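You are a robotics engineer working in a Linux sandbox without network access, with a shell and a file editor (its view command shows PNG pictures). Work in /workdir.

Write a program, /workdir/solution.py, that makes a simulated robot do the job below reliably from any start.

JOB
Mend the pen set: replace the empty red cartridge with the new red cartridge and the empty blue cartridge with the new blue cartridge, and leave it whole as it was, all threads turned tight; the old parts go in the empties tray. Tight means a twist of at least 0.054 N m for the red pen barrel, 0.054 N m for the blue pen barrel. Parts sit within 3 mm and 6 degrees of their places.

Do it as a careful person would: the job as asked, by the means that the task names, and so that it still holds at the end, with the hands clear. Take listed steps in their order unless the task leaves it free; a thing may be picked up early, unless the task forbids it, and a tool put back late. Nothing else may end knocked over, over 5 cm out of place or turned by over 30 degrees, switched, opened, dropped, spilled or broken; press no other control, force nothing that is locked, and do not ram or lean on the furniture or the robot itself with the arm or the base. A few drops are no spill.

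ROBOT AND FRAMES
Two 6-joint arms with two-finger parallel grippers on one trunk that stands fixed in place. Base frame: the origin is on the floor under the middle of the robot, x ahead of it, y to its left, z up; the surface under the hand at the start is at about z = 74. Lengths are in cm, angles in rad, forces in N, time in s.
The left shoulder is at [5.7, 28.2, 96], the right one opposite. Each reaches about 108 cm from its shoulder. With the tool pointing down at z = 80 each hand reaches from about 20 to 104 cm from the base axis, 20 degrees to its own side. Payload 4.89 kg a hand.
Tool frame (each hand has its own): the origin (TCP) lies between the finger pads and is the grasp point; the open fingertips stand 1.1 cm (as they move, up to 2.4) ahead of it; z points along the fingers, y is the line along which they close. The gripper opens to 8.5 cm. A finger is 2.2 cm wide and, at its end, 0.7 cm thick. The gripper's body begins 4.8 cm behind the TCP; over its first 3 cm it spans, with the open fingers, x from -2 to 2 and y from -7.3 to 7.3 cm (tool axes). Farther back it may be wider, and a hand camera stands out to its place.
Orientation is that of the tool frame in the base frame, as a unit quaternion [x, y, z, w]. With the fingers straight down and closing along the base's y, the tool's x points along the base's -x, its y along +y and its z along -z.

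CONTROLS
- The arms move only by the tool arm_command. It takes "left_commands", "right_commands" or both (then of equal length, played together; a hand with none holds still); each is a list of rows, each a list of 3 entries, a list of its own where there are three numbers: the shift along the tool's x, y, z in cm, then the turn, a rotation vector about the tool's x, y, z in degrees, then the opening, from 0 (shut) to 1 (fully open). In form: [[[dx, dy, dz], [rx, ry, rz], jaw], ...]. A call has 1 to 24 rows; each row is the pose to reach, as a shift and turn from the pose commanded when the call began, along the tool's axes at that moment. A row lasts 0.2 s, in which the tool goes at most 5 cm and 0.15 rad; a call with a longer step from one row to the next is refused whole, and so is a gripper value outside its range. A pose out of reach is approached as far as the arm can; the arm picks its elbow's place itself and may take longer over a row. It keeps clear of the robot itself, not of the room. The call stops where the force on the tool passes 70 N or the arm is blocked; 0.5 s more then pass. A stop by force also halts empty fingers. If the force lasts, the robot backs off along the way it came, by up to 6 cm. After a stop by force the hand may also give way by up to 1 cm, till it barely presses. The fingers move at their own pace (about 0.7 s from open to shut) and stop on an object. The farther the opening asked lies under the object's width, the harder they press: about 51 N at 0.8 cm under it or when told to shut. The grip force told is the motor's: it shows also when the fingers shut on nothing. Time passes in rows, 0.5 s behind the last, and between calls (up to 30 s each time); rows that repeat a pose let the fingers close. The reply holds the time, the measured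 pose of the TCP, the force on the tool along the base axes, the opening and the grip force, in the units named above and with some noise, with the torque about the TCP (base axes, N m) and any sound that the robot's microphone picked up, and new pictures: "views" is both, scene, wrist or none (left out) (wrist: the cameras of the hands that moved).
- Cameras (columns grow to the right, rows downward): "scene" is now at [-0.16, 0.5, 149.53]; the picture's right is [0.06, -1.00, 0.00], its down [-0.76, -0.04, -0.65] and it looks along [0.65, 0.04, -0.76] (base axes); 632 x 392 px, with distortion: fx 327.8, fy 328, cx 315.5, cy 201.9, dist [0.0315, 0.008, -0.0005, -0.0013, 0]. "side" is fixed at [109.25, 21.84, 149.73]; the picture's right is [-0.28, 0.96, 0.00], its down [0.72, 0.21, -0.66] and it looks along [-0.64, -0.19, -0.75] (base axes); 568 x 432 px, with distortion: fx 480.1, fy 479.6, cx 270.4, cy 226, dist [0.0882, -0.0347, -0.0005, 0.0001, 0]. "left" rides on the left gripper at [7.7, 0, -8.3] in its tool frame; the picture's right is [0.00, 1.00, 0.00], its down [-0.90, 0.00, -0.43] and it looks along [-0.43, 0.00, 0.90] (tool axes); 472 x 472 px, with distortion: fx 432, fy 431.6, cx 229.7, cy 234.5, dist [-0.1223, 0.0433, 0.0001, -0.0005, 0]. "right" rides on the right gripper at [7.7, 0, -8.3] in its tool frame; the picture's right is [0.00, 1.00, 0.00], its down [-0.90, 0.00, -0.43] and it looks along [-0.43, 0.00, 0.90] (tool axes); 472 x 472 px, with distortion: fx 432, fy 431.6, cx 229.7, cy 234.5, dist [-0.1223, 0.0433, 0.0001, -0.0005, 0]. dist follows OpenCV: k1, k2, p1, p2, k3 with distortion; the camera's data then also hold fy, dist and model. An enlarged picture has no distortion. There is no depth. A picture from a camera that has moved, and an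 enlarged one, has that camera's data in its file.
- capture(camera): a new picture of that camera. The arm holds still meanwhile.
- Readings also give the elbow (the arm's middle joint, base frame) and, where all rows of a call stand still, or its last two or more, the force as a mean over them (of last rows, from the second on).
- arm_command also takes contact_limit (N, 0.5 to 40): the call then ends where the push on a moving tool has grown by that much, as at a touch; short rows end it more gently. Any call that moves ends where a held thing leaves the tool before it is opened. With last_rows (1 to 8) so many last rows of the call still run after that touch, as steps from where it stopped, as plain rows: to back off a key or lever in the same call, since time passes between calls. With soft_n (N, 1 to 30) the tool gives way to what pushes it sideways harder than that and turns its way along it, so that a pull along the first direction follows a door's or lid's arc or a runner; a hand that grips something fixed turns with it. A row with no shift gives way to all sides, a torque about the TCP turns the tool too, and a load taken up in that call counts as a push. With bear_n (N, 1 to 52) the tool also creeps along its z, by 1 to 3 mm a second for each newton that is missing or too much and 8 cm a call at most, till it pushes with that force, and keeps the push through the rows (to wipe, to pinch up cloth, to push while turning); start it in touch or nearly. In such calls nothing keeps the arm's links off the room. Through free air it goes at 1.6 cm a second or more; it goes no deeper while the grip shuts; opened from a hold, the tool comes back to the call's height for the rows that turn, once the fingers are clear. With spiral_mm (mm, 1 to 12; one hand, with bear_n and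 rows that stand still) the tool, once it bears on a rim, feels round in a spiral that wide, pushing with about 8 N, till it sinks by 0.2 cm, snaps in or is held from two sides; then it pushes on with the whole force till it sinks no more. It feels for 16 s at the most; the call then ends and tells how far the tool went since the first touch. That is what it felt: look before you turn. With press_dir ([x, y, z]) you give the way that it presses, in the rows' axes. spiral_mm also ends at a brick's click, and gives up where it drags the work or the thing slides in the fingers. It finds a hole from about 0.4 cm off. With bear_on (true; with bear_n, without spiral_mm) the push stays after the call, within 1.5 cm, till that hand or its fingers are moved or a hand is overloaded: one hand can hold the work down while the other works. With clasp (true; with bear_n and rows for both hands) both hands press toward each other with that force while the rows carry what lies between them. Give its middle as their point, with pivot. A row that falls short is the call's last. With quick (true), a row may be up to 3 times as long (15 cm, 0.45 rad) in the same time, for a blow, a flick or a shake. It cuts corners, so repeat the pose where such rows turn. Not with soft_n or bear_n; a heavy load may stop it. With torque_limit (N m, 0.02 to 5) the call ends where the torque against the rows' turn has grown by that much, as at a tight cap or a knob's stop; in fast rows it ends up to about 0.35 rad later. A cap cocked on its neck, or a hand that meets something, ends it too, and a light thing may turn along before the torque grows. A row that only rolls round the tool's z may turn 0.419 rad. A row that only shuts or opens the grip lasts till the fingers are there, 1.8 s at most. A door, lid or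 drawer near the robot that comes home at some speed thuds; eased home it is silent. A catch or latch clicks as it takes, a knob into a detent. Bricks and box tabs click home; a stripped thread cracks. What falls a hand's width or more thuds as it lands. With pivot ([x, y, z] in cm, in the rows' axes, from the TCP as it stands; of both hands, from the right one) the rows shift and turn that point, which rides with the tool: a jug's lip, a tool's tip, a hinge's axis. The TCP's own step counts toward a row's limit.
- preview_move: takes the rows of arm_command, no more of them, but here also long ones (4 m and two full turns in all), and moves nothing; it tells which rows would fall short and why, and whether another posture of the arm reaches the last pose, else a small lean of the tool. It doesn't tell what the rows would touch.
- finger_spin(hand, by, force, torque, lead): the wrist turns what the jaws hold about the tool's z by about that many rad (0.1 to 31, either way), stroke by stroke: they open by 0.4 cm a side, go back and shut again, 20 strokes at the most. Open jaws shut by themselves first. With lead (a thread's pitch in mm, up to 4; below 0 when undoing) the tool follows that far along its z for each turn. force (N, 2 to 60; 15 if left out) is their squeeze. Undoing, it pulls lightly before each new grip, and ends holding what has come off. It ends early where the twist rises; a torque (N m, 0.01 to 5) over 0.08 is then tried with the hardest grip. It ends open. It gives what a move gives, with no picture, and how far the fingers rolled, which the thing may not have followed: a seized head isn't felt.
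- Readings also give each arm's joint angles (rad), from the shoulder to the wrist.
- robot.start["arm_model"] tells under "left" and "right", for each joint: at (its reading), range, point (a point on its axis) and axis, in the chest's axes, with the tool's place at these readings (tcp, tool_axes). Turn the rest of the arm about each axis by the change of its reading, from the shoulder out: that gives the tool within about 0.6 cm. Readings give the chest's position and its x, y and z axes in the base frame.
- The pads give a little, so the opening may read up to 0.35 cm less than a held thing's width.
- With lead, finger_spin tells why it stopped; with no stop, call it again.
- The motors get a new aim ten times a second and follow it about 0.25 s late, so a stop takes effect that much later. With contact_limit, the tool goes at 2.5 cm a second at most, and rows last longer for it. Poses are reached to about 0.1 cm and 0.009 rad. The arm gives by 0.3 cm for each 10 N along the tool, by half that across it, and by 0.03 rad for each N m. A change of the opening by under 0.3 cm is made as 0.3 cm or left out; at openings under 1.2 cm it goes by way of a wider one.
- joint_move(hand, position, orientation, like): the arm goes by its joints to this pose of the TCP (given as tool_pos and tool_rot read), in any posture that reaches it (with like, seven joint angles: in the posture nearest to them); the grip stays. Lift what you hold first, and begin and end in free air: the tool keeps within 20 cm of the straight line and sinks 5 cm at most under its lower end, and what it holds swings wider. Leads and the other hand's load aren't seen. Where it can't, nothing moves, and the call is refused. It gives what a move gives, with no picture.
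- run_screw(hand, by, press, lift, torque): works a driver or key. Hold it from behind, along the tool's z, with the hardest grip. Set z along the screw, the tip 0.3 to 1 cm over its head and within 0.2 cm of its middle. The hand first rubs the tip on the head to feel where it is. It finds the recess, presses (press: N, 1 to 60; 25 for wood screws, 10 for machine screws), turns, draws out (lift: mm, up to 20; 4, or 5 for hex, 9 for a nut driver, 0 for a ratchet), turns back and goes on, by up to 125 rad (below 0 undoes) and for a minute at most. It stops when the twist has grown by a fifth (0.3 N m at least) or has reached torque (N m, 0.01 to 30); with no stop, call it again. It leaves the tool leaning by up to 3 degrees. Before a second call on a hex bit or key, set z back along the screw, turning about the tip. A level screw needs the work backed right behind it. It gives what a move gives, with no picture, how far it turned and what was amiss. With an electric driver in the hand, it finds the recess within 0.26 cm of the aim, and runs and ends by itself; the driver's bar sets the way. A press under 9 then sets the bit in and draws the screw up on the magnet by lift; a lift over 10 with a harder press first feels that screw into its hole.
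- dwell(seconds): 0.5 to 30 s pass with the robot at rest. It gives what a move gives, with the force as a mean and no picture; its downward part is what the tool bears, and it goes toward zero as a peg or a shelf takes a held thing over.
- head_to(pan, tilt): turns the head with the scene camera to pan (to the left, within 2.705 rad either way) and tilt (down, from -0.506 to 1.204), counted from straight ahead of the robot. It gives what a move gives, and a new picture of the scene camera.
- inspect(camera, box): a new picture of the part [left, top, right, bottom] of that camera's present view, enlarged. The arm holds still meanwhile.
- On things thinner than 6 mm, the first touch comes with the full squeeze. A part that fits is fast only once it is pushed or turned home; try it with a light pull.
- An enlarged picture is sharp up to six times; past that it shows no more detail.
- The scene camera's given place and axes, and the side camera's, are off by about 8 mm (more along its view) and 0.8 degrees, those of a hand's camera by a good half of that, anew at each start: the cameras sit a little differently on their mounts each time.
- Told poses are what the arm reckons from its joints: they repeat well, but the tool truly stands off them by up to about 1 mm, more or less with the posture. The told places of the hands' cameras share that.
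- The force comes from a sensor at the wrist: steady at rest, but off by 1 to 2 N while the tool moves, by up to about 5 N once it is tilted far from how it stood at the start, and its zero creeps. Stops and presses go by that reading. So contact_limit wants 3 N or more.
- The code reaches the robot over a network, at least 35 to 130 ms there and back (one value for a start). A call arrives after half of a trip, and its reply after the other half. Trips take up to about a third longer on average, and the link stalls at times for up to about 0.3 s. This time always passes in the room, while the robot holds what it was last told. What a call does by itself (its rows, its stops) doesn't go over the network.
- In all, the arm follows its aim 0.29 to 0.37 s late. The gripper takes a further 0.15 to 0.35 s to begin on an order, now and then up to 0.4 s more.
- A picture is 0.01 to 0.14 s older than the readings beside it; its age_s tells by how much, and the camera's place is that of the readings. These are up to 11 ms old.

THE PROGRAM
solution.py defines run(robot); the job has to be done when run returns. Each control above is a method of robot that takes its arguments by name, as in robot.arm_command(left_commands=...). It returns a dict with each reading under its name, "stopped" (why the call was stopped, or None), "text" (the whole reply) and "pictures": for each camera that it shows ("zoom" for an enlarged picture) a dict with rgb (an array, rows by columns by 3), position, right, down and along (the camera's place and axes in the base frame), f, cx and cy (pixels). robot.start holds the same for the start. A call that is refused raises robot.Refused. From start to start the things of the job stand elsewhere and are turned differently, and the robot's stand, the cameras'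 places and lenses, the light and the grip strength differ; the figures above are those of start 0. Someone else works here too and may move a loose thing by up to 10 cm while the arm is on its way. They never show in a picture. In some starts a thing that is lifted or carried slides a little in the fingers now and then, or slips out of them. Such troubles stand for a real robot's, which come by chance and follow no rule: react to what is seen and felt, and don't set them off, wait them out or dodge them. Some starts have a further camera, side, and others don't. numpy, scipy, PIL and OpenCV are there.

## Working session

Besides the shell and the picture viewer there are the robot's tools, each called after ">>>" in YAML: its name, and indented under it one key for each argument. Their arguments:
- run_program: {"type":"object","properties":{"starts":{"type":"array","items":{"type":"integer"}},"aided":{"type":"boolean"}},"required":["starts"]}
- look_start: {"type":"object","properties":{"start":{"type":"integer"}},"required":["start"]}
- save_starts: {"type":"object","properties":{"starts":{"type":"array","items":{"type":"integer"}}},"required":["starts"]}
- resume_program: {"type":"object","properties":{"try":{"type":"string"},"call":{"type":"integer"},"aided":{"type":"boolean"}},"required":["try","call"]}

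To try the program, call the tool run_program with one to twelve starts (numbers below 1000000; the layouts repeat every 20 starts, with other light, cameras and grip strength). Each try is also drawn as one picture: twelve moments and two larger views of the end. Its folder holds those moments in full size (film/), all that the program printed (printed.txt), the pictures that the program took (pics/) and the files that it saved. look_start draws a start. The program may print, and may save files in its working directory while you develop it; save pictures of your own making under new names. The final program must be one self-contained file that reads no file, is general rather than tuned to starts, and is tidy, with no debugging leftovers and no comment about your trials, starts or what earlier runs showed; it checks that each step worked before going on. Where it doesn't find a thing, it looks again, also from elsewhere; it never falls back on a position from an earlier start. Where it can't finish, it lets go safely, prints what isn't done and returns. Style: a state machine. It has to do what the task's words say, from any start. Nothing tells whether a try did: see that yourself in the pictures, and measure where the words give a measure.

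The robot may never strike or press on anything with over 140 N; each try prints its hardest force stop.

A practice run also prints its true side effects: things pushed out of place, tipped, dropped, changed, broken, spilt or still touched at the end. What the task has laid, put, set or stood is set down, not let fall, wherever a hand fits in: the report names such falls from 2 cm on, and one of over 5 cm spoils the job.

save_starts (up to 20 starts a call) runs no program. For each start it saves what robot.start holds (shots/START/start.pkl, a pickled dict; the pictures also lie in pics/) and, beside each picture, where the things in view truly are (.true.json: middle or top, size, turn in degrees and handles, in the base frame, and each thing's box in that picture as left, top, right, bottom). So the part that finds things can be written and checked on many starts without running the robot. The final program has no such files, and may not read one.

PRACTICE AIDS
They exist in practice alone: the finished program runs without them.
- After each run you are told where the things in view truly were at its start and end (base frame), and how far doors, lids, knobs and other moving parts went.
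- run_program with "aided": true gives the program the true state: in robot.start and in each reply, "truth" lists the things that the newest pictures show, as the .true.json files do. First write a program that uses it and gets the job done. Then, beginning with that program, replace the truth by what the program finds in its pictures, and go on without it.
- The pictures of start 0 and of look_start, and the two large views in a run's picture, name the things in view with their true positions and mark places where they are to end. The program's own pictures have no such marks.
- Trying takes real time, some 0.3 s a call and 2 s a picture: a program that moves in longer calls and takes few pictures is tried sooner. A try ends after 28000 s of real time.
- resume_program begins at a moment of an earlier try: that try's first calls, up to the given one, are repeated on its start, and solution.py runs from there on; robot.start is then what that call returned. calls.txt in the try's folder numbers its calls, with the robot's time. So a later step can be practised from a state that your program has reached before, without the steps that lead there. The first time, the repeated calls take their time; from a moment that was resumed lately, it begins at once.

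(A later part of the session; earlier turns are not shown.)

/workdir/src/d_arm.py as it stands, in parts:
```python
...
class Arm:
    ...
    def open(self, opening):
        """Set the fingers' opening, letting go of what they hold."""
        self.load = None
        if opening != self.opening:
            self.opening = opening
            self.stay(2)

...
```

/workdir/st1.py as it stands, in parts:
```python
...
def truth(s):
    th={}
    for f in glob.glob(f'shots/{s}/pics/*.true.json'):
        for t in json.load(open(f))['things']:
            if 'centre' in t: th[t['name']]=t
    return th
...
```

```bash
cd /workdir && cat src/f_job.py
```

```text
# ---------------------------------------------------------------- the job

class Step(Enum):
    SURVEY = auto()
    CALIBRATE = auto()
    UNSCREW = auto()
    PARK = auto()
    PULL = auto()
    DISCARD = auto()
    TAKE = auto()
    INSERT = auto()
    PRESS = auto()
    MOUNT = auto()
    TIGHTEN = auto()
    RECOVER = auto()
    DONE = auto()


YAWS = np.radians(sorted(range(-130, 131, 10), key=abs))


class Job:
    """A state machine: the step that is due follows from where each part is."""

    def __init__(self, robot):
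        self.robot, self.bench = robot, Bench()
        readings = dict(robot.start)
        self.arms = self.left, self.right = [Arm(robot, name, readings) for name in ("left", "right")]
        self.surveyed = False
        self.setbacks = Counter()
        self.handlers = {
            Step.SURVEY: self.survey, Step.CALIBRATE: self.calibrate, Step.UNSCREW: self.unscrew,
            Step.PARK: self.park, Step.PULL: self.pull, Step.DISCARD: self.discard,
            Step.TAKE: self.take, Step.INSERT: self.insert, Step.PRESS: self.press,
            Step.MOUNT: self.mount, Step.TIGHTEN: self.tighten, Step.RECOVER: self.recover}

    def next_step(self):
        """The step that is due, and what it works on."""
        if not self.surveyed:
            return Step.SURVEY, self.bench.mat
        for arm in self.arms:
            if arm.mount is None:
                return Step.CALIBRATE, arm
        for part in self.bench.parts:
            if part.place is Place.LOOSE:
                return Step.RECOVER, part
        for pen in self.bench.pens:
            if pen.new.place is Place.SEATED:
                plan = {pen.barrel: {Place.STORED: Step.TAKE, Place.HELD: Step.MOUNT,
                                     Place.PERCHED: Step.TIGHTEN}}
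            else:
                plan = {pen.barrel: {Place.SEATED: Step.UNSCREW, Place.HELD: Step.PARK},
                        pen.empty: {Place.SEATED: Step.PULL, Place.HELD: Step.DISCARD},
                        pen.new: {Place.STORED: Step.TAKE, Place.HELD: Step.INSERT,
                                  Place.PERCHED: Step.PRESS}}
            for part, steps in plan.items():
                if part.place in steps:
                    return steps[part.place], part
        return Step.DONE, None

    def run(self):
        step, subject = self.next_step()
        while step is not Step.DONE and self.setbacks[step, subject] < MOST_TRIES:
            try:
                self.handlers[step](subject)
            except (Setback, self.robot.Refused) as trouble:
                print(f"{step.name} ({subject.name}): {trouble}")
                self.setbacks[step, subject] += 1
            step, subject = self.next_step()
        self.withdraw()
        self.report()

    def withdraw(self):
        """Set down what is still held and take both hands clear."""
        for arm in self.arms if self.surveyed else ():
            with suppress(Setback, self.robot.Refused):
                if arm.load is not None:
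                    self.set_down(arm)
            with suppress(Setback, self.robot.Refused):
                self.retire(arm)

    def report(self):
        undone = [text for pen in self.bench.pens for text, done in (
            (f"the {pen.empty.name} is not in the tray", pen.empty.place is Place.DISCARDED),
            (f"the {pen.new.name} is not fitted", pen.new.place is Place.SEATED),
            (f"the {pen.barrel.name} is not screwed on", pen.barrel.place is Place.SEATED))
            if not done]
        print("Not done: " + "; ".join(undone) if undone else "Both pens are mended.")

    # ------------------------------------------------------------ getting about

    @property
    def carrier(self):
        return next(arm for arm in self.arms if arm.load is not None)

    def travel(self, arm, goal):
        """Go up, across and down to a pose."""
        start = arm.aim
        if start.gap(goal.at(start.z)) > 0.4:
            height = self.bench.crossing_height(arm.shape(), start, goal)
            arm.move(start.at(height))
            arm.move(goal.at(height))
        arm.move(goal)

    def retire(self, arm):
        """Wait beside the mat, out of the other hand's way and the head's view."""
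        self.travel(arm, Pose(self.bench.mat.centre + (-12.0, 3.0 + 39.0 * arm.side), MAT_TOP + 31))

    def use(self, arm):
        self.retire(self.right if arm is self.left else self.left)
        return arm

    def nearer_arm(self, xy):
        return self.left if xy[1] > self.bench.stand.centre[1] else self.right

    def upright_pose(self, xy, z, opening):
        """A pose with the fingers straight down, turned so that the hand has room."""
        shape = hand_shape(opening)
        poses = self.bench.roomiest([[(shape, Pose(xy, z, yaw))] for yaw in YAWS], xy)
        if poses is None:
            raise Setback("there is no room for the hand")
        return poses[0]

    # ------------------------------------------------------------ looking

    def head_views(self):
        """Pictures from the head: as it stands, then turned to either side."""
        yield View(self.robot.capture(camera="scene")["pictures"]["scene"])
        for pan, tilt in ((0.0, 0.85), (0.4, 0.8), (-0.4, 0.8), (0.0, 0.85)):
            yield View(self.robot.head_to(pan=pan, tilt=tilt)["pictures"]["scene"])

    def survey(self, mat):
        """Find the mat and, roughly, the things on it."""
        bench = self.bench
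        for view in self.head_views():
            for block in bench.blocks:
                block.centre = None
            if find_mat(view, mat) and find_stand(view, bench.stand, mat) and all(
                    match_block(view, block, mat.centre, mat.length / 2, mat, bench.others(block))
                    for block in bench.blocks[1:]):
                self.surveyed = True
                return
        for arm in self.arms:
            arm.move(arm.pose.shifted((-4.0, 6.0 * arm.side, 6.0)))
        raise Setback("the pen set is not all in view")

    def calibrate(self, arm):
        """Measure how a hand's camera sits, from the pens' flanges seen from all round."""
        bench, stand = self.bench, self.bench.stand
        self.use(arm).open(FULL_OPENING)
        believed, sightings = stand.centre, []
        for rise, yaw in ((8.0, 0.0), (0.0, -2.1), (0.0, 0.0), (0.0, 2.1)):
            self.travel(arm, Pose(stand.centre, LOOKOUT + rise, yaw))
            view = arm.look()
            if not sightings and not match_block(view, stand, stand.centre, 13.0, bench.mat, []):
                self.surveyed = False
                raise Setback("the pen stand is not below the hand")
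            fit_outline(view, stand)
            for side in (1, -1):
                flange = fit_flange(view, stand.point((side * PEN_OFFSET, 0.0)))
                if flange is not None:
                    sightings.append((view, side, *flange))
        if min(sum(sighting[1] == side for sighting in sightings) for side in (1, -1)) < 3:
            raise Setback("the pens' flanges were not seen from enough sides")
        mount, error = solve_mount(sightings)
        if error > 0.04:
            raise Setback("the views of the flanges do not agree")
        arm.mount = mount
        view.remount(mount)
        fit_outline(view, stand)
        if np.linalg.norm(stand.centre - believed) < 5.0:
            for block in [bench.mat] + bench.others(stand):
                block.centre = block.centre + stand.centre - believed

    def locate(self, arm, block, spot=(0.0, 0.0), yaw=0.0):
        """Hover over a spot on a block and measure the block anew; gives the last picture."""
        bench = self.bench
        for attempt, turn in enumerate((0.0, 0.0, 0.0, 0.8, -0.8)):
            expected = block.point(spot)
            hover = Pose(expected, LOOKOUT, np.clip(yaw + turn, -EASY_YAW, EASY_YAW))
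            self.travel(arm, hover)
            view = arm.look()
            if block is bench.stand:
                found = fit_stand(view, block, np.sign(spot[0])) or (
                    fit_outline(view, block) and fit_stand(view, block, np.sign(spot[0])))
            else:
                found = fit_outline(view, block)
            if found and np.linalg.norm(block.point(spot) - expected) < 2.0:
                return view
            if not found and attempt != 2:
                self.travel(arm, hover.at(LOOKOUT + 15.0))
                match_block(arm.look(), block, block.centre, 13.0, bench.mat, bench.others(block))
            elif not found:
                self.retire(arm)
                any(match_block(view, block, bench.mat.centre, bench.mat.length / 2, bench.mat,
                                bench.others(block)) for view in self.head_views())
        raise Setback(f"the {block.name} was not found")

    # ------------------------------------------------------------ handling

    def straddle(self, arm, part, pose):
        """Bring the open fingers down round an upright part, to this pose."""
        arm.open(part.opening)
        above = pose.at(pose.z - part.hang + part.length + FINGERTIP + 0.6)
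        self.travel(arm, above)
        if arm.feel(pose, 0.5):
            arm.move(above)
            raise Setback(f"the fingers met something beside the {part.name}")

    def grip(self, arm, part, xy, gently=False):
        if not arm.grip(part, gently):
            arm.open(part.opening)
            part.lose(xy)
            raise Setback(f"the {part.name} is not between the fingers")

    def lift(self, arm, part, xy, foot):
        """Pick up an upright part; where there is room, a grip across centres it first."""
        shape, z = hand_shape(part.opening), foot + part.hang
        poses = self.bench.roomiest(
            [[(shape, Pose(xy, z, yaw + share * turn)) for share in (1.0, 0.5, 0.0)]
             for yaw in YAWS for turn in (np.pi / 2, -np.pi / 2)], xy
        ) or [self.upright_pose(xy, z, part.opening)]
        self.straddle(arm, part, poses[0])
        if len(poses) > 1:
            self.grip(arm, part, xy)
            arm.open(part.opening)
            arm.roll(poses[0].yaw - poses[-1].yaw)
        self.grip(arm, part, xy)
        arm.hold(part, np.r_[arm.pose.xy, foot])
        arm.move(poses[-1].at(z + 2.5), stride=1.0)

    def lower_into(self, arm, block, spot, entry, seat, slack):
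        """Guide the held part's foot past the height entry, down to within slack of seat,
        and let go of it there."""
        part, hang = arm.load, arm.foot[2]
        self.locate(arm, block, spot, self.upright_pose(block.point(spot), seat + hang, part.opening).yaw)
        goal = self.upright_pose(block.point(spot), seat + hang, part.opening)
        self.travel(arm, goal.at(entry + hang + 0.9))
        touched = arm.feel(goal.at(goal.z - 0.6))
        for _ in range(2):
            if touched and arm.pose.z > goal.z + slack:
                arm.stay(4, bear_n=8.0, spiral_mm=3.5)
        if not touched or arm.pose.z > goal.z + slack:
            arm.move(arm.pose.at(entry + hang + 1.2), stride=1.0)
            self.set_down(arm)
            raise Setback(f"the {part.name} did not go into its place")
        arm.open(part.opening)

    # ------------------------------------------------------------ the steps for each pen

    def unscrew(self, barrel):
        """Undo the barrel stroke by stroke, till a light pull lifts it off its thread."""
        arm = self.use(self.left)
        self.locate(arm, barrel.base, barrel.spot)
        xy = barrel.xy
        self.straddle(arm, barrel, Pose(xy, barrel.foot + barrel.hang))
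        for stroke in range(MOST_STROKES):
            arm.roll(arm.twist + WRIST_SWING)
            self.grip(arm, barrel, xy)
            if not arm.roll(-2 * WRIST_SWING, THREAD_LEAD, torque_limit=0.35):
                arm.open(barrel.opening)
                raise Setback("the barrel does not turn")
            arm.open(barrel.opening)
            if stroke < 3:
                continue
            arm.roll(arm.aim.yaw)
            pose = Pose(xy, THREAD_START + barrel.hang)
            arm.move(pose)
            self.grip(arm, barrel, xy)
            free = arm.force()
            arm.follow(pose.at(pose.z + 0.3), 0.1)
            if free - arm.force() < 3.0:
                arm.hold(barrel, arm.pose.position - (0.0, 0.0, barrel.hang))
                arm.move(pose.at(pose.z + 3.8), stride=1.0)
                return
            arm.follow(pose)
            arm.open(barrel.opening)
        raise Setback("the barrel does not come off its thread")

    def park(self, barrel):
        """Stand the barrel on the peg that is farther from the pens."""
        rest, stand = self.bench.rest, self.bench.stand
        arm = self.use(self.carrier)
        peg = max(PEGS, key=lambda peg: np.linalg.norm(rest.point(peg) - stand.centre))
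        self.lower_into(arm, rest, peg, PEG_TOP, REST_TOP, 1.0)
        barrel.put(Place.STORED, rest, rest.spot(arm.pose.xy), REST_TOP)

    def pull(self, empty):
        """Pull the empty cartridge while the other hand's fingertips hold the stand down."""
        stand = self.bench.stand
        helper = self.use(self.nearer_arm(empty.xy))
        puller = self.right if helper is self.left else self.left
        self.locate(helper, stand, empty.spot)
        outward, choices = bearing(empty.xy - stand.centre), []
        for way in sorted(helper.side * np.radians(np.arange(45, 131, 5)),
                          key=lambda way: abs(wrapped(way - outward))):
            tip = Pose(empty.xy + 2.8 * heading(way), STAND_TOP + 0.8,
                       wrapped(way - np.pi / 2, np.pi), 0.7 * heading(way))
            choices.append([(hand_shape(0.0), tip.backed(FINGERTIP)),
                            (hand_shape(empty.opening), Pose(empty.xy, empty.foot + empty.hang, way))])
        poses = self.bench.roomiest(choices, empty.xy)
        if poses is None:
            raise Setback("there is no room for both hands")
        brace, grasp = poses
        helper.open(0.0)
        self.travel(helper, brace.shifted((0.0, 0.0, 0.7)))
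        try:
            if not helper.feel(brace.at(brace.z - 1.2)) or helper.pose.z > brace.z + 0.2:
                raise Setback("the fingertips did not land on the stand")
            helper.stay(6, bear_n=HOLD_DOWN, bear_on=True,
                        press_dir=brace.rotation.inv().apply([0.0, 0.0, -1.0]).tolist())
            self.locate(puller, stand, empty.spot, grasp.yaw)
            self.draw(puller, empty, replace(grasp, xy=empty.xy))
        finally:
            helper.follow(helper.aim.shifted((0.0, 0.0, HOLD_DOWN * GIVE + 0.8)), 0.4)
            helper.move(helper.pose.backed(7.0), stride=2.0)
            self.retire(helper)

    def draw(self, arm, empty, pose):
        self.straddle(arm, empty, pose)
        self.grip(arm, empty, pose.xy)
        free = arm.force()
        arm.follow(pose.at(pose.z + 1.7), 0.1)
        if free - arm.force() > 3.0:
            arm.follow(pose, 0.3)
            arm.open(empty.opening)
            arm.move(pose.at(LOOKOUT))
            raise Setback("the cartridge does not come out")
        arm.hold(empty, arm.pose.position - (0.0, 0.0, empty.hang))

    def discard(self, empty):
        """Set the empty cartridge's nose on the tray's floor, aslant, so that it lies down."""
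        bench, tray = self.bench, self.bench.tray
        arm = self.use(self.carrier)
        self.locate(arm, tray)
        lane = 0.8 * np.sign(empty.pen.socket[0])
        shape, choices = hand_shape(1.6), []
        for slant, way, half_turn in product((0.55, 0.3), (1, -1), (0, 1)):
            lean = slant * way * heading(tray.yaw)
            pose = Pose(tray.point((-1.8 * way, lane)), TRAY_FLOOR + 0.25,
                        wrapped(tray.yaw + half_turn * np.pi), lean)
            choices.append([(shape, pose.shifted(-pose.rotation.apply(arm.foot)))])
        choices.sort(key=lambda choice: (-np.hypot(*choice[0][1].lean), -arm.side * choice[0][1].lean[1]))
        poses = bench.roomiest(choices)
        if poses is None:
            raise Setback("there is no room for the hand over the tray")
        goal = poses[0]
        self.travel(arm, goal.at(goal.z + 2.5))
        if not arm.feel(goal.at(goal.z - 1.2)) or arm.pose.z > goal.z + 1.4:
            raise Setback("the cartridge did not reach the tray's floor")
        arm.open(1.6)
        empty.put(Place.DISCARDED)
        arm.move(arm.pose.shifted((0.0, 0.0, 4.0)), stride=1.0)

    def take(self, part):
        """Pick a new cartridge, known by its colour, or a parked barrel."""
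        arm = self.use(self.nearer_arm(part.base.centre))
        view = self.locate(arm, part.base)
        spots = HOLES if part.spot is None else [part.spot]
        shown = [inked(view, part, part.base.point(spot), part.foot) for spot in spots]
        if max(shown) < 0.2:
            part.lose(part.base.centre)
            raise Setback(f"the {part.name} does not show on the {part.base.name}")
        part.spot = spots[np.argmax(shown)]
        self.lift(arm, part, part.xy, part.foot)

    def insert(self, new):
        stand = self.bench.stand
        self.lower_into(self.use(self.carrier), stand, new.pen.socket, NECK_TOP, CARTRIDGE_SEAT, 0.75)
        new.put(Place.PERCHED, stand, new.pen.socket, CARTRIDGE_SEAT + 0.2)

    def press(self, new):
        """Push the cartridge home with shut fingertips, harder and harder till it snaps in."""
        arm = min(self.arms, key=lambda arm: np.linalg.norm(arm.pose.position - np.r_[new.xy, NECK_TOP]))
        self.locate(self.use(arm), new.base, new.spot)
        home = self.upright_pose(new.xy, CARTRIDGE_SEAT + new.length + FINGERTIP, 0.0)
        arm.open(0.0)
        self.travel(arm, home.at(home.z + 1.5))
        free = arm.force()
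        if not arm.feel(home.at(home.z - 0.7)):
            new.lose(new.xy)
            raise Setback(f"the {new.name} is not in the pen")
        snapped, push = False, 0.0
        while not snapped and push < FIRMEST_PUSH and arm.pose.z > home.z - 0.5:
            step = GIVE * min(10.0, FIRMEST_PUSH + 3.0 - push)
            reply = arm.send([((0.0, 0.0, step), np.zeros(3))] * 4)
            snapped, push = "snap" in str(reply.get("heard")), arm.reading("mean force")[2] - free
        seated = abs(arm.pose.z - home.z) < (0.4 if snapped else 0.25)
        arm.follow(home.at(home.z + 2.0), 0.5)
        if not seated:
            new.lose(new.xy)
            raise Setback(f"the {new.name} did not go home")
        new.put(Place.SEATED, new.base, new.spot, CARTRIDGE_SEAT)

    def mount(self, barrel):
        stand, pen = self.bench.stand, barrel.pen
        self.lower_into(self.use(self.carrier), stand, pen.socket, CARTRIDGE_SEAT + CARTRIDGE_LENGTH,
                        THREAD_START, 0.25)
        barrel.put(Place.PERCHED, stand, pen.socket, THREAD_START)
        pen.turned = 0.0

    def tighten(self, barrel):
        """Screw the barrel on till it is tight, which has to take some turns."""
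        arm, pen = self.use(self.left), barrel.pen
        self.locate(arm, barrel.base, barrel.spot)
        self.straddle(arm, barrel, Pose(barrel.xy, barrel.foot + barrel.hang))
        tight = any(self.screw_stroke(arm, barrel) for _ in range(MOST_STROKES))
        arm.roll(arm.aim.yaw)
        if not tight or pen.turned < 3 * np.pi:
            self.unscrew(barrel)
            raise Setback("the thread did not take")
        barrel.put(Place.SEATED, barrel.base, barrel.spot, BARREL_SEAT)

    def screw_stroke(self, arm, barrel):
        """One turn of the wrist; True if the barrel ends tight. Where the twist rises, small
        steps follow, in a grip so gentle that the fingers slide before the thread strips."""
        arm.roll(arm.twist - WRIST_SWING)
        slack, start, twist = arm.reading("wrist_torque")[2], arm.twist, 0.0
        self.grip(arm, barrel, barrel.xy, gently=True)
        while twist < TIGHT and arm.twist > 0.9 - WRIST_SWING:
            if arm.roll(arm.twist + WRIST_SWING - 0.7, THREAD_LEAD, torque_limit=0.06):
                break
            for _ in range(8):
                arm.roll(0.08)
                twist = max(twist, arm.reading("wrist_torque")[2] - slack)
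                if twist > 1.5 * TIGHT:
                    break
        barrel.pen.turned += start - arm.twist
        arm.open(barrel.opening)
        return twist >= TIGHT

    # ------------------------------------------------------------ parts that got away

    def set_down(self, arm):
        """Stand the held part on a free place of the mat."""
        part = arm.load
        xy = self.bench.free_spots(arm.pose.xy)[0]
        goal = self.upright_pose(xy, MAT_TOP + arm.foot[2], part.opening)
        self.travel(arm, goal.at(goal.z + 2.0))
        arm.feel(goal.at(goal.z - 1.0))
        arm.open(part.opening)
        part.lose(xy)

    def recover(self, part):
        raise Setback("lost")


def run(robot):
    Job(robot).run()
```

```bash
cd /workdir && cat dev.py reach.py short.py
```

```text
# ======================================================== dev harness
import time as _time, pickle as _pickle, traceback as _tb
_LOG = open('log.txt', 'w')
_CFG = dict(CFG)
def _log(*a): print(*a, file=_LOG, flush=True)
_TRUE = {}
_PICS = []
class _Spy:
    def __init__(s, robot): s._r = robot; s.start = robot.start; s.Refused = robot.Refused; s.n = 0; s.t = 0
    def __getattr__(s, name):
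        f = getattr(s._r, name)
        def call(**kw):
            s.n += 1
            try: r = f(**kw)
            except s.Refused as e:
                _log(f'  #{s.n} {name} REFUSED {e}'); raise
            s.t = r.get('t', s.t)
            for t in r.get('truth') or []:
                if 'centre' in t: _TRUE[t['name']] = dict(t, when=s.n)
            if name == 'arm_command':
                h = 'left' if 'left_commands' in kw else 'right'; rows = kw[h + '_commands']
                o = {k: v for k, v in kw.items() if not k.endswith('commands') and k != 'press_dir'}
                _log(f"  #{s.n} t{s.t:.0f} {h[0].upper()} n{len(rows)} d{np.round(rows[-1][0], 2).tolist()} r{np.round(rows[-1][1]).tolist()} {o or ''} -> {r[h + '_tool_pos']} F{r.get(h + '_mean force', r[h + '_wrist_force'])} Tz{r[h + '_wrist_torque'][2]} w{r[h + '_grip_width']}/{r[h + '_finger_force']:.0f}",
                     r.get('heard') or '', ('STOP ' + r['stopped'][:110]) if r['stopped'] else '',
                     ' | '.join(l for l in r['text'].split('\n') if not l.startswith(('left', 'right', 'chest', 'head', 't:')))[:400] if 'spiral_mm' in kw else '')
            else:
                _log(f'  #{s.n} {name} {kw}')
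                for k, p in (r.get('pictures') or {}).items():
                    _PICS.append(dict(n=s.n, cam=k, pic=p, truth=[t for t in r.get('truth') or [] if 'centre' in t]))
            return r
        return call
def _tname(part):
    return part.name.replace(' barrel', ' pen barrel').replace('new ', '')
_locate = Job.locate
def _loc(self, arm, block, spot=(0.0, 0.0), yaw=0.0):
    v = _locate(self, arm, block, spot, yaw)
    t = _TRUE.get(block.name)
    if t: _log(f"   LOC {block.name} err {np.round(block.centre - t['centre'][:2], 2)} yaw {np.degrees(wrapped(block.yaw - np.radians(t['yaw']), np.pi)):.1f}")
    return v
Job.locate = _loc
_inked = inked
def inked(view, part, xy, foot):
    v = _inked(view, part, xy, foot); _log(f'   INK {part.name} {v:.2f}'); return v
_solve = solve_mount
def solve_mount(s):
    m, e = _solve(s); _log('   MOUNT', len(s), np.round(m, 4), 'err %.3f' % e); return m, e
def run(robot):
    spy = _Spy(robot); job = Job(spy); t0 = _time.time()
    for step, f in list(job.handlers.items()):
        def h(subject, step=step, f=f):
            _log(f'== {step.name} {subject.name} (call {spy.n}, t {spy.t:.0f}, real {_time.time() - t0:.0f})')
            try: f(subject)
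            except Exception as e:
                _log('!!', type(e).__name__, e); raise
        job.handlers[step] = h
    if 'hook' in globals(): hook(job, spy)
    try: job.run()
    except _Stop: pass
    except Exception: _log(_tb.format_exc()); print(_tb.format_exc()[-600:])
    _log(f'== END call {spy.n} t {spy.t:.0f} real {_time.time() - t0:.0f}')
    if _CFG.get('pics', True):
        _pickle.dump(dict(pics=_PICS, mounts={a.name: a.mount for a in job.arms}), open('data.pkl', 'wb'))
class _Stop(Exception): pass
import pickle,numpy as np
from st1 import truth
d=pickle.load(open('shots/0/start.pkl','rb'))
for h in('left','right'):
    m=d['arm_model'][h]; P=np.array(m['point']); A=np.array(m['axis'])
    def dist(i,j):
        v=P[j]-P[i]; return np.linalg.norm(v-A[i]*(v@A[i]))
    print(h,P[0],'a2 %.1f a3 %.1f'%(dist(1,3),dist(3,4)),'d4 %.1f'%((P[6]-P[0])@A[1]),'d5 %.1f'%((P[6]-P[4])@A[5]), m['range'][3])
def ext(side,p,z,lean=(0,0)):
    w=np.r_[p,z]+24.2*np.r_[lean,np.sqrt(1-np.dot(lean,lean))]-[6,42*side,96]
    return np.hypot(np.sqrt(w[0]**2+w[1]**2-13.3**2)-10,w[2])
print('    L:red blue rest tray | R: red blue holder tray')
for s in range(20):
    T=truth(s); c=lambda n:np.array(T[n]['centre'][:2])
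    print(s,'mat',c('teal work mat'),' '.join('%.0f'%ext(1,c(n),92.8) for n in('red pen barrel','blue pen barrel','barrel rest','empties tray')),'|',' '.join('%.0f'%ext(-1,c(n),92.8) for n in('red pen barrel','blue pen barrel','blue cartridge','empties tray')), 'tray',c('empties tray'))
import re,sys
for l in sys.stdin:
    l=l.rstrip().replace('0.0, ','0,').replace('-0,','0,').replace(', ',',').replace('d[0,0,0.0] r[0,0,0.0]','.').replace("'",'').replace(' the force on the tool changed by as much as was asked','').replace('stopped in ','')
    l=re.sub(r'\((left|right) hand\):','',l)
    print(l[:int(sys.argv[1]) if len(sys.argv)>1 else 130])
```

```bash
cd /workdir && python3 reach.py && ls runs | tail -12 && cat st1.py && ls runs/020_start9 && grep -n '==\|!!' runs/020_start9/log.txt && python3 - <<'E'
import pickle
d=pickle.load(open('shots/0/start.pkl','rb'))
print(d.keys())
print(d['arm_model']['left'])
print(d['arm_model']['right'])
E
```

```text
left [ 6. 42.  0.] a2 42.5 a3 39.2 d4 -13.4 d5 10.0 [0.03491, 2.86234]
right [  6. -42.   0.] a2 42.5 a3 39.2 d4 13.4 d5 -10.0 [0.03491, 2.86234]
    L:red blue rest tray | R: red blue holder tray
0 mat [62.8  7.5] 57 61 58 49 | 67 62 61 80 tray [59.6 27.5]
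1 mat [63.6 -1.7] 61 65 61 52 | 63 58 58 73 tray [60.1 18.2]
2 mat [78.4 -0.8] 73 75 74 65 | 78 72 72 84 tray [74.6 19.2]
3 mat [73.  8.] 72 74 67 62 | 81 75 70 69 tray [65.9  6.4]
4 mat [67.8 10.7] 60 65 61 52 | 73 69 67 84 tray [63.7 30.6]
5 mat [68.4 -8.4] 74 77 68 59 | 69 63 60 72 tray [65.3 11.7]
6 mat [68.   2.4] 62 64 64 55 | 71 65 63 79 tray [65.2 22.5]
7 mat [67.7  3.4] 68 72 63 54 | 73 68 64 79 tray [63.9 23.4]
8 mat [63.6  8. ] 61 64 58 55 | 77 72 62 63 tray [56.7  6.7]
9 mat [72.4  0. ] 72 69 69 60 | 71 63 66 81 tray [69.4 20.1]
10 mat [ 62.9 -13.7] 72 76 65 57 | 62 57 54 65 tray [59.8  6.3]
11 mat [66.9  6.1] 57 62 62 53 | 71 67 64 81 tray [63.5 26.1]
12 mat [72.4 -6.2] 77 82 70 61 | 73 69 65 76 tray [68.4 13.7]
13 mat [63.1 -8. ] 63 70 62 54 | 62 60 56 68 tray [59.  11.9]
14 mat [62.9 -2. ] 65 72 60 59 | 65 63 57 52 tray [52.7 -5.8]
15 mat [68.1  8.2] 60 60 63 53 | 72 65 66 83 tray [64.8 28.2]
16 mat [63.6 -8.5] 71 75 63 55 | 63 58 56 68 tray [60.1 11.5]
17 mat [62.4  6.7] 60 62 58 48 | 70 63 60 79 tray [59.1 26.7]
18 mat [63.8 -7.8] 63 71 63 55 | 62 61 56 69 tray [60.5 12.2]
19 mat [ 73.4 -10.9] 75 80 73 64 | 71 68 64 74 tray [70.1  9.1]
014_start21
014_start27
014_start47
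014_start7
015_start0
016_start0
017_start0
018_start0
019_start0
020_start18
020_start8
020_start9
import pickle,json,glob
from vis0 import *
def truth(s):
    th={}
    for f in glob.glob(f'shots/{s}/pics/*.true.json'):
        for t in json.load(open(f))['things']:
            if 'centre' in t: th[t['name']]=t
    return th
if __name__=='__main__':
  S={}
  for s in range(20):
    d=pickle.load(open(f'shots/{s}/start.pkl','rb')); T=truth(s)
    for cam in ('scene','left','right'):
        v=View(d['pictures'][cam])
        for n,z in (('teal work mat',74.8),('pen stand',77),('cartridge holder',76.5),('barrel rest',75.6),('empties tray',76.5)):
            t=T[n]; a=np.radians(t['yaw']); U,V=np.meshgrid(np.linspace(-.35,.35,25)*t['size'][0],np.linspace(-.25,.25,9)*t['size'][1])
            P=np.stack([t['centre'][0]+U*np.cos(a)-V*np.sin(a),t['centre'][1]+U*np.sin(a)+V*np.cos(a),0*U+z],-1)
            c=v.sample(P).reshape(-1,3); c=c[~np.isnan(c).any(1)]
            if 'mat' in n: c=c[c[:,1]>1.4*c[:,0]]
            if len(c)>100: S.setdefault((n,cam=='scene'),[]).append(np.median(c,0))
  for k,c in S.items():
    c=np.array(c); r,g,b=c.T
    f=lambda x:np.percentile(x,[0,10,50,90,100]).round(2)
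    print(k,len(c),'\n   G',f(g),'warm',f((r-b)/(r+b+20)),'teal',f((np.minimum(g,b)-r)/(g+15)),'b/g',f(b/g))
calls.txt
data.pkl
film
film.png
log.txt
pics
printed.txt
solution.py
1:== SURVEY mat (call 0, t 0, real 0)
3:== CALIBRATE left (call 1, t 0, real 1)
17:== CALIBRATE right (call 13, t 21, real 15)
31:== UNSCREW red barrel (call 25, t 46, real 30)
64:== PARK red barrel (call 56, t 119, real 106)
72:== PULL empty red cartridge (call 62, t 129, real 118)
97:!! Setback the left hand did not get where it should
98:== DISCARD empty red cartridge (call 84, t 173, real 174)
101:!! Setback the left hand did not get where it should
102:== DISCARD empty red cartridge (call 86, t 175, real 177)
105:!! Setback the left hand did not get where it should
106:== DISCARD empty red cartridge (call 88, t 176, real 180)
109:!! Setback the left hand did not get where it should
110:== DISCARD empty red cartridge (call 90, t 178, real 183)
113:!! Setback the left hand did not get where it should
114:== DISCARD empty red cartridge (call 92, t 180, real 186)
117:!! Setback the left hand did not get where it should
127:== END call 103 t 202 real 211
dict_keys(['stopped', 'text', 't', 'left_tool_pos', 'left_tool_rot', 'left_wrist_force', 'left_wrist_torque', 'left_grip_width', 'left_finger_force', 'left_joint angles', 'left_elbow', 'right_tool_pos', 'right_tool_rot', 'right_wrist_force', 'right_wrist_torque', 'right_grip_width', 'right_finger_force', 'right_joint angles', 'right_elbow', 'chest position', 'chest axes', 'head pan, tilt', 'pictures', 'arm_model'])
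{'at': [0.0192, 0.09163, 0.00017, 1.6064, 1.69873, 1.57184, 0.02094], 'range': [[-2.96706, 2.96706], [-1.65806, 1.95477], [0.0, 0.0], [0.03491, 2.86234], [-1.15192, 4.76475], [-2.96706, 2.96706], [-3.05433, 3.05433]], 'point': [[6.0, 42.0, 0.0], [5.73, 28.2, 0.0], [5.73, 28.2, 0.0], [9.88, 41.23, 42.32], [48.75, 40.48, 37.34], [48.51, 27.78, 37.34], [58.51, 27.6, 27.35]], 'axis': [[0.0, 0.0, -1.0], [0.0193, 0.9998, 0.0], [0.0, 0.0, 0.0], [0.0193, 0.9998, 0.0], [-0.0193, -0.9998, 0.0], [0.9998, -0.0193, 0.0005], [-0.0006, -0.001, 1.0]], 'slides': [False, False, False, False, False, False, False], 'tcp': [58.52, 27.61, 13.14], 'tool_axes': [[-1.0, -0.0017, -0.0006], [-0.0017, 1.0, 0.001], [0.0006, 0.001, -1.0]]}
{'at': [0.21817, 0.34627, 0.0, 1.49784, 1.84342, 1.57045, 0.21747], 'range': [[-2.96706, 2.96706], [-1.65806, 1.95477], [0.0, 0.0], [0.03491, 2.86234], [-1.15192, 4.76475], [-2.96706, 2.96706], [-3.05433, 3.05433]], 'point': [[6.0, -42.0, 0.0], [3.01, -28.53, 0.0], [3.01, -28.53, 0.0], [19.93, -38.19, 39.98], [56.78, -30.02, 29.39], [54.03, -17.62, 29.39], [63.79, -15.46, 19.38]], 'axis': [[0.0, 0.0, 1.0], [-0.2165, 0.9763, 0.0], [0.0, 0.0, 0.0], [-0.2165, 0.9763, 0.0], [0.2165, -0.9763, 0.0], [-0.9763, -0.2165, 0.0009], [-0.0009, 0.0002, -1.0]], 'slides': [False, False, False, False, False, False, False], 'tcp': [63.77, -15.45, 5.18], 'tool_axes': [[-1.0, -0.0008, 0.0009], [-0.0008, 1.0, 0.0002], [-0.0009, 0.0002, -1.0]]}
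```

View /workdir/start0/pics/000_scene.png

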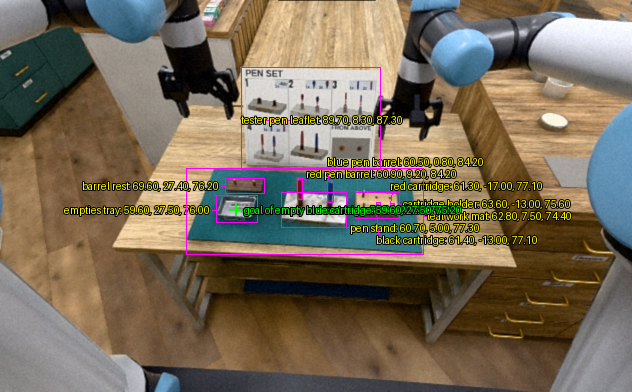

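```bash
cd /workdir && sed -n 72,127p runs/020_start9/log.txt | cut -c1-260
```

```text
== PULL empty red cartridge (call 62, t 129, real 118)
  #63 t131 L n4 d[0.0, -0.03, -12.86] r[0.0, 0.0, 0.0]  -> [79.35, 22.82, 92.75] F[0.3, -0.1, -0.4] Tz-0.01 w2.88/0   
  #64 t134 L n7 d[5.73, -23.39, 0.05] r[-0.0, -0.0, 0.0]  -> [73.73, -0.47, 92.78] F[-0.1, -0.4, -0.3] Tz0.0 w2.88/0   
  #65 capture {'camera': 'left'}
   LOC pen stand err [-0.07  0.07] yaw 0.0
  #66 t136 L n2 d[0.0, 0.0, 0.0] r[0.0, 0.0, 0.0]  -> [73.61, -0.57, 92.77] F[-0.24, -0.38, -0.25] Tz0.0 w0.0/39   
  #67 t140 L n13 d[-3.03, 3.11, 0.0] r[38.0, 16.0, 43.0]  -> [76.72, 2.5, 92.83] F[-0.4, -0.1, -1.0] Tz0.05 w0.0/39   
  #68 t141 L n4 d[0.0, 8.0, 9.5] r[-0.0, 0.0, -0.0]  -> [76.72, 2.51, 80.38] F[0.3, 0.4, -0.7] Tz0.05 w0.0/39   
  #69 t144 L n10 d[-0.0, 1.22, 1.45] r[0.0, 0.0, 0.0] {'contact_limit': 4.0} -> [76.71, 2.52, 79.12] F[-0.5, -0.3, 0.7] Tz0.05 w0.0/39  STOP stopped in row 9 (left hand): the force on the tool changed by as much as was asked; the commanded pose now li 
  #70 t146 L n6 d[0.0, 0.0, 0.0] r[0.0, 0.0, 0.0] {'bear_n': 35.0, 'bear_on': True} -> [76.74, 2.54, 79.07] F[-5.89, 1.13, 27.08] Tz-0.04 w0.0/39   
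  #71 t149 R n10 d[-13.16, 35.42, 0.0] r[0.0, 0.0, -45.0]  -> [73.75, -0.61, 105.97] F[-1.0, 0.0, 0.4] Tz-0.01 w8.52/0   
  #72 t152 R n4 d[0.0, -0.0, 13.0] r[0.0, 0.0, 0.0]  -> [73.76, -0.51, 92.92] F[0.4, -0.1, 0.0] Tz-0.01 w8.52/0   
  #73 capture {'camera': 'right'}
   LOC pen stand err [0.04 0.19] yaw -0.4
  #74 t154 R n2 d[0.0, 0.0, 0.0] r[0.0, 0.0, 0.0]  -> [73.78, -0.5, 92.98] F[0.51, 0.11, -0.03] Tz0.0 w2.08/0   
  #75 t155 R n2 d[-0.16, -0.02, 5.9] r[0.0, 0.0, 0.0]  -> [73.96, -0.37, 87.03] F[-0.2, -0.3, -0.2] Tz0.0 w2.04/0   
  #76 t157 R n6 d[0.0, 0.0, 2.8] r[0.0, 0.0, 0.0] {'contact_limit': 4.0} -> [73.93, -0.36, 84.2] F[-0.8, 0.6, 0.7] Tz0.0 w2.04/0   
  #77 t160 R n2 d[0.0, 0.0, 0.0] r[0.0, 0.0, 0.0]  -> [73.99, -0.38, 84.29] F[0.44, 0.68, 0.8] Tz-0.01 w0.72/48   
  #78 t161 R n3 d[0.0, 0.0, 0.0] r[0.0, 0.0, 0.0]  -> [73.99, -0.38, 84.29] F[2.02, 0.71, 0.86] Tz-0.01 w0.72/49   
  #79 t165 R n18 d[0.0, 0.0, -1.7] r[0.0, 0.0, 0.0]  -> [73.92, -0.41, 85.95] F[-0.8, 0.7, 0.3] Tz-0.02 w0.72/48 pop  
  #80 t167 R n3 d[0.0, 0.0, 0.0] r[0.0, 0.0, 0.0]  -> [73.94, -0.42, 85.96] F[-0.79, 0.73, 0.19] Tz-0.01 w0.72/49   
  #81 t168 L n5 d[-0.0, -1.21, -1.4] r[0.0, 0.0, 0.0]  -> [76.7, 2.49, 79.4] F[0.5, -0.1, -1.3] Tz-0.02 w0.0/39   
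  #82 t170 L n4 d[0.0, -0.0, -7.0] r[0.0, 0.0, 0.0]  -> [79.85, 5.66, 84.78] F[-0.2, 0.3, -0.9] Tz0.05 w0.0/39   
  #83 t172 L n6 d[0.0, -13.58, -16.09] r[0.0, 0.0, 0.0]  -> [79.77, 5.72, 95.5] F[-0.1, 0.1, -1.2] Tz0.04 w0.0/39   
  #84 t173 L n3 d[-0.15, -6.59, -7.91] r[0.0, 0.0, -0.0]  -> [79.61, 5.73, 96.58] F[-0.2, -0.1, -1.2] Tz0.01 w0.0/39   
!! Setback the left hand did not get where it should
== DISCARD empty red cartridge (call 84, t 173, real 174)
  #85 t174 L n3 d[-0.05, -5.91, -7.07] r[0.0, 0.0, 0.0]  -> [79.44, 5.8, 97.57] F[0.0, 0.1, -1.3] Tz0.03 w0.0/39   
  #86 t175 L n3 d[-0.24, -5.21, -6.37] r[0.0, 0.0, 0.0]  -> [79.3, 5.82, 98.48] F[-0.3, 0.1, -1.1] Tz0.04 w0.0/39   
!! Setback the left hand did not get where it should
== DISCARD empty red cartridge (call 86, t 175, real 177)
  #87 t176 L n2 d[-0.1, -4.68, -5.63] r[0.0, 0.0, 0.0]  -> [79.09, 5.8, 99.56] F[0.2, 0.4, -1.2] Tz0.03 w0.0/39   
  #88 t176 L n2 d[-0.25, -3.84, -4.91] r[0.0, 0.0, -0.0]  -> [78.97, 5.91, 100.52] F[-0.1, 0.2, -1.5] Tz0.05 w0.0/39   
!! Setback the left hand did not get where it should
== DISCARD empty red cartridge (call 88, t 176, real 180)
  #89 t178 L n2 d[-0.11, -3.35, -4.08] r[0.0, 0.0, 0.0]  -> [78.8, 5.92, 101.36] F[0.3, 0.0, -1.1] Tz0.01 w0.0/39   
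  #90 t178 L n2 d[-0.23, -2.73, -3.5] r[0.0, 0.0, -0.0]  -> [78.58, 6.02, 102.36] F[-0.3, -0.1, -1.5] Tz0.04 w0.0/40   
!! Setback the left hand did not get where it should
== DISCARD empty red cartridge (call 90, t 178, real 183)
  #91 t179 L n1 d[-0.08, -2.17, -2.66] r[0.0, 0.0, 0.0]  -> [78.37, 6.01, 103.46] F[-0.1, -0.1, -0.9] Tz0.03 w0.0/39   
  #92 t180 L n1 d[-0.22, -1.35, -1.91] r[0.0, 0.0, -0.0]  -> [78.34, 6.04, 103.85] F[0.5, 0.3, -1.5] Tz0.0 w0.0/39   
!! Setback the left hand did not get where it should
== DISCARD empty red cartridge (call 92, t 180, real 186)
  #93 t181 L n1 d[-0.07, -1.23, -1.52] r[0.0, 0.0, 0.0]  -> [78.13, 6.13, 104.68] F[0.3, 0.4, -0.8] Tz0.02 w0.0/39   
  #94 t182 L n1 d[-0.26, -0.64, -0.91] r[-0.0, 0.0, -0.0]  -> [78.11, 6.1, 105.01] F[0.2, 0.7, -1.0] Tz0.04 w0.0/39   
!! Setback the left hand did not get where it should
  #95 t184 L n1 d[-0.03, -0.5, -0.61] r[0.0, 0.0, 0.0]  -> [77.98, 6.13, 105.74] F[0.2, 0.5, -1.4] Tz0.02 w0.0/39   
  #96 t187 L n13 d[37.34, 10.11, -10.05] r[-38.0, -13.0, -42.0]  -> [60.51, 42.07, 105.66] F[0.7, -0.6, 0.0] Tz0.0 w0.0/39   
  #97 t189 R n1 d[0.0, 0.0, -0.3] r[0.0, 0.0, 0.0]  -> [73.92, -0.39, 86.26] F[-0.6, 0.5, -0.2] Tz-0.01 w0.72/48   
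  #98 t191 R n7 d[0.57, 12.56, 0.0] r[0.0, 0.0, 45.0]  -> [64.61, 8.12, 86.21] F[0.4, 0.1, -1.0] Tz-0.02 w0.72/49   
  #99 t192 R n2 d[0.0, 0.0, 5.3] r[0.0, 0.0, 0.0]  -> [64.65, 8.11, 80.96] F[0.3, 0.4, 0.1] Tz0.01 w0.72/48   
  #100 t195 R n16 d[0.0, 0.0, 3.0] r[0.0, 0.0, 0.0] {'contact_limit': 4.0} -> [64.68, 8.1, 79.05] F[-0.2, 0.0, -0.2] Tz0.0 w0.72/49  STOP stopped in row 13 (right hand): the force on the tool changed by as much as was asked; the commanded pose now  
  #101 t197 R n2 d[0.0, 0.0, 0.0] r[0.0, 0.0, 0.0]  -> [64.67, 8.1, 79.05] F[-0.18, -0.24, -0.14] Tz-0.01 w2.0/0   
  #102 t199 R n7 d[-0.0, 0.11, -26.75] r[0.0, 0.0, 0.0]  -> [64.61, 8.09, 105.77] F[-1.0, 0.4, 0.2] Tz-0.02 w2.0/0   
  #103 t202 R n12 d[4.2, -44.07, -0.18] r[0.0, -0.0, 0.0]  -> [60.34, -35.94, 105.86] F[0.5, 0.6, -0.6] Tz0.0 w2.0/0   
== END call 103 t 202 real 211
```

```bash
cd /workdir && python3 - <<'E'
from st1 import truth
import numpy as np
for s in range(20):
    T=truth(s)
    m=T['teal work mat']; c=np.array(m['centre'][:2])
    f=lambda n:'%s/%4.0f'%(np.round(np.array(T[n]['centre'][:2])-c).astype(int).tolist(),T[n]['yaw'])
    print(s,c,'%.0f'%m['yaw'],'stand',f('pen stand'),'hold',f('cartridge holder'),'tray',f('empties tray'),'rest',f('barrel rest'),'red',f('red pen barrel')[:-5])
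E
grep -n '==\|!!' runs/020_start8/log.txt
```

```text
0 [62.8  7.5] -91 stand [-2, -2]/ -93 hold [1, -20]/ -91 tray [-3, 20]/ -91 rest [7, 20]/ -91 red [-2, 2]
1 [63.6 -1.7] -90 stand [-2, -1]/ -99 hold [1, -20]/ -90 tray [-4, 20]/ -90 rest [6, 20]/ -90 red [-2, 3]
2 [78.4 -0.8] -89 stand [-1, 2]/-108 hold [1, -20]/ -89 tray [-4, 20]/ -89 rest [6, 20]/ -89 red [0, 6]
3 [73.  8.] -90 stand [5, -3]/-101 hold [1, -20]/ -90 tray [-7, -2]/ -95 rest [6, 20]/ -90 red [6, 1]
4 [67.8 10.7] -88 stand [-1, -3]/ -77 hold [2, -20]/ -88 tray [-4, 20]/ -88 rest [6, 20]/ -88 red [-2, 1]
5 [68.4 -8.4] -91 stand [4, -1]/-104 hold [1, -20]/ -91 tray [-3, 20]/ -91 rest [7, 20]/ -91 red [4, 4]
6 [68.   2.4] -92 stand [-2, 2]/-110 hold [0, -20]/ -92 tray [-3, 20]/ -92 rest [7, 20]/ -92 red [-1, 6]
7 [67.7  3.4] -89 stand [4, -3]/ -92 hold [1, -20]/ -89 tray [-4, 20]/ -89 rest [6, 20]/ -89 red [4, 1]
8 [63.6  8. ] -89 stand [5, 3]/ -90 hold [1, -20]/ -89 tray [-7, -1]/-166 rest [6, 20]/ -89 red [5, 7]
9 [72.4  0. ] -92 stand [-2, -3]/-144 hold [0, -20]/ -92 tray [-3, 20]/ -92 rest [7, 20]/ -92 red [1, -1]
10 [ 62.9 -13.7] -91 stand [3, 1]/-102 hold [0, -21]/ -91 tray [-3, 20]/ -91 rest [7, 20]/ -91 red [4, 5]
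11 [66.9  6.1] -90 stand [-3, 2]/ -79 hold [1, -20]/ -90 tray [-3, 20]/ -90 rest [7, 20]/ -90 red [-4, 7]
12 [72.4 -6.2] -89 stand [5, -2]/ -93 hold [2, -20]/ -89 tray [-4, 20]/ -89 rest [6, 20]/ -89 red [5, 2]
13 [63.1 -8. ] -88 stand [1, 3]/ -71 hold [2, -20]/ -88 tray [-4, 20]/ -88 rest [6, 20]/ -88 red [0, 7]
14 [62.9 -2. ] -89 stand [4, -2]/ -79 hold [1, -20]/ -89 tray [-10, -4]/ -91 rest [6, 20]/ -89 red [3, 2]
15 [68.1  8.2] -90 stand [-4, -1]/-115 hold [1, -20]/ -90 tray [-3, 20]/ -90 rest [7, 20]/ -90 red [-2, 3]
16 [63.6 -8.5] -90 stand [3, -3]/ -97 hold [1, -20]/ -90 tray [-4, 20]/ -90 rest [6, 20]/ -90 red [4, 1]
17 [62.4  6.7] -91 stand [1, -2]/-103 hold [1, -20]/ -91 tray [-3, 20]/ -91 rest [7, 20]/ -91 red [2, 2]
18 [63.8 -7.8] -91 stand [0, 3]/ -64 hold [1, -20]/ -91 tray [-3, 20]/ -91 rest [7, 20]/ -91 red [-1, 7]
19 [ 73.4 -10.9] -91 stand [2, 3]/ -86 hold [1, -20]/ -91 tray [-3, 20]/ -91 rest [7, 20]/ -91 red [2, 7]
1:== SURVEY mat (call 0, t 0, real 0)
3:== CALIBRATE left (call 1, t 0, real 1)
17:== CALIBRATE right (call 13, t 20, real 15)
31:== UNSCREW red barrel (call 25, t 44, real 29)
64:== PARK red barrel (call 56, t 112, real 100)
73:== PULL empty red cartridge (call 63, t 122, real 112)
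98:== DISCARD empty red cartridge (call 85, t 162, real 166)
108:== TAKE new red cartridge (call 93, t 178, real 182)
128:== INSERT new red cartridge (call 105, t 196, real 196)
137:== PRESS new red cartridge (call 112, t 215, real 226)
152:== TAKE red barrel (call 125, t 233, real 257)
169:== MOUNT red barrel (call 139, t 260, real 286)
178:== TIGHTEN red barrel (call 146, t 277, real 324)
207:== UNSCREW blue barrel (call 173, t 329, real 439)
237:== PARK blue barrel (call 201, t 386, real 540)
246:== PULL empty blue cartridge (call 208, t 396, real 556)
272:== DISCARD empty blue cartridge (call 231, t 439, real 615)
282:== TAKE new blue cartridge (call 239, t 454, real 631)
304:== INSERT new blue cartridge (call 253, t 479, real 651)
314:== PRESS new blue cartridge (call 261, t 506, real 695)
329:== TAKE blue barrel (call 274, t 524, real 719)
346:== MOUNT blue barrel (call 288, t 551, real 741)
355:== TIGHTEN blue barrel (call 295, t 563, real 758)
385:== END call 323 t 617 real 845
```

```bash
cd /workdir && python3 - <<'E'
import pickle,numpy as np
d=pickle.load(open('runs/017_start0/data.pkl','rb'))
print(type(d), d.keys() if isinstance(d,dict) else len(d))
x=d if not isinstance(d,dict) else d.get('pics',d)
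it=x if isinstance(x,list) else list(x.values())
p=it[-1]
print(type(p), p.keys() if isinstance(p,dict) else [type(q) for q in p])
tr=p['truth'] if isinstance(p,dict) else p[-1]
for t in tr:
    if 'cartridge' in t['name'] or 'barrel' in t['name']: print(t)
E
ls runs/017_start0/pics; cat mont.py
```

```text
<class 'list'> 8
<class 'dict'> dict_keys(['position', 'right', 'down', 'along', 'f', 'cx', 'cy', 'age_s', 'rgb'])
073_zoom.json
073_zoom.png
107_right.json
107_right.png
108_zoom.json
108_zoom.png
112_right.json
112_right.png
113_zoom.json
113_zoom.png
117_right.json
117_right.png
118_zoom.json
118_zoom.png
129_left.json
129_left.png
130_zoom.json
130_zoom.png
import sys
from PIL import Image, ImageDraw
out, cols = sys.argv[1], int(sys.argv[2]); fs = sys.argv[3:]
ims=[Image.open(f).convert('RGB') for f in fs]
w=max(i.width for i in ims); h=max(i.height for i in ims)
W=Image.new('RGB',(w*cols,h*((len(ims)+cols-1)//cols)))
for k,i in enumerate(ims):
    d=ImageDraw.Draw(i); d.text((2,2),fs[k].split('/')[-1],fill=(255,255,0))
    W.paste(i,((k%cols)*w,(k//cols)*h))
W.save(out)Traceback (most recent call last):
  File "<stdin>", line 8, in <module>
KeyError: 'truth'
```

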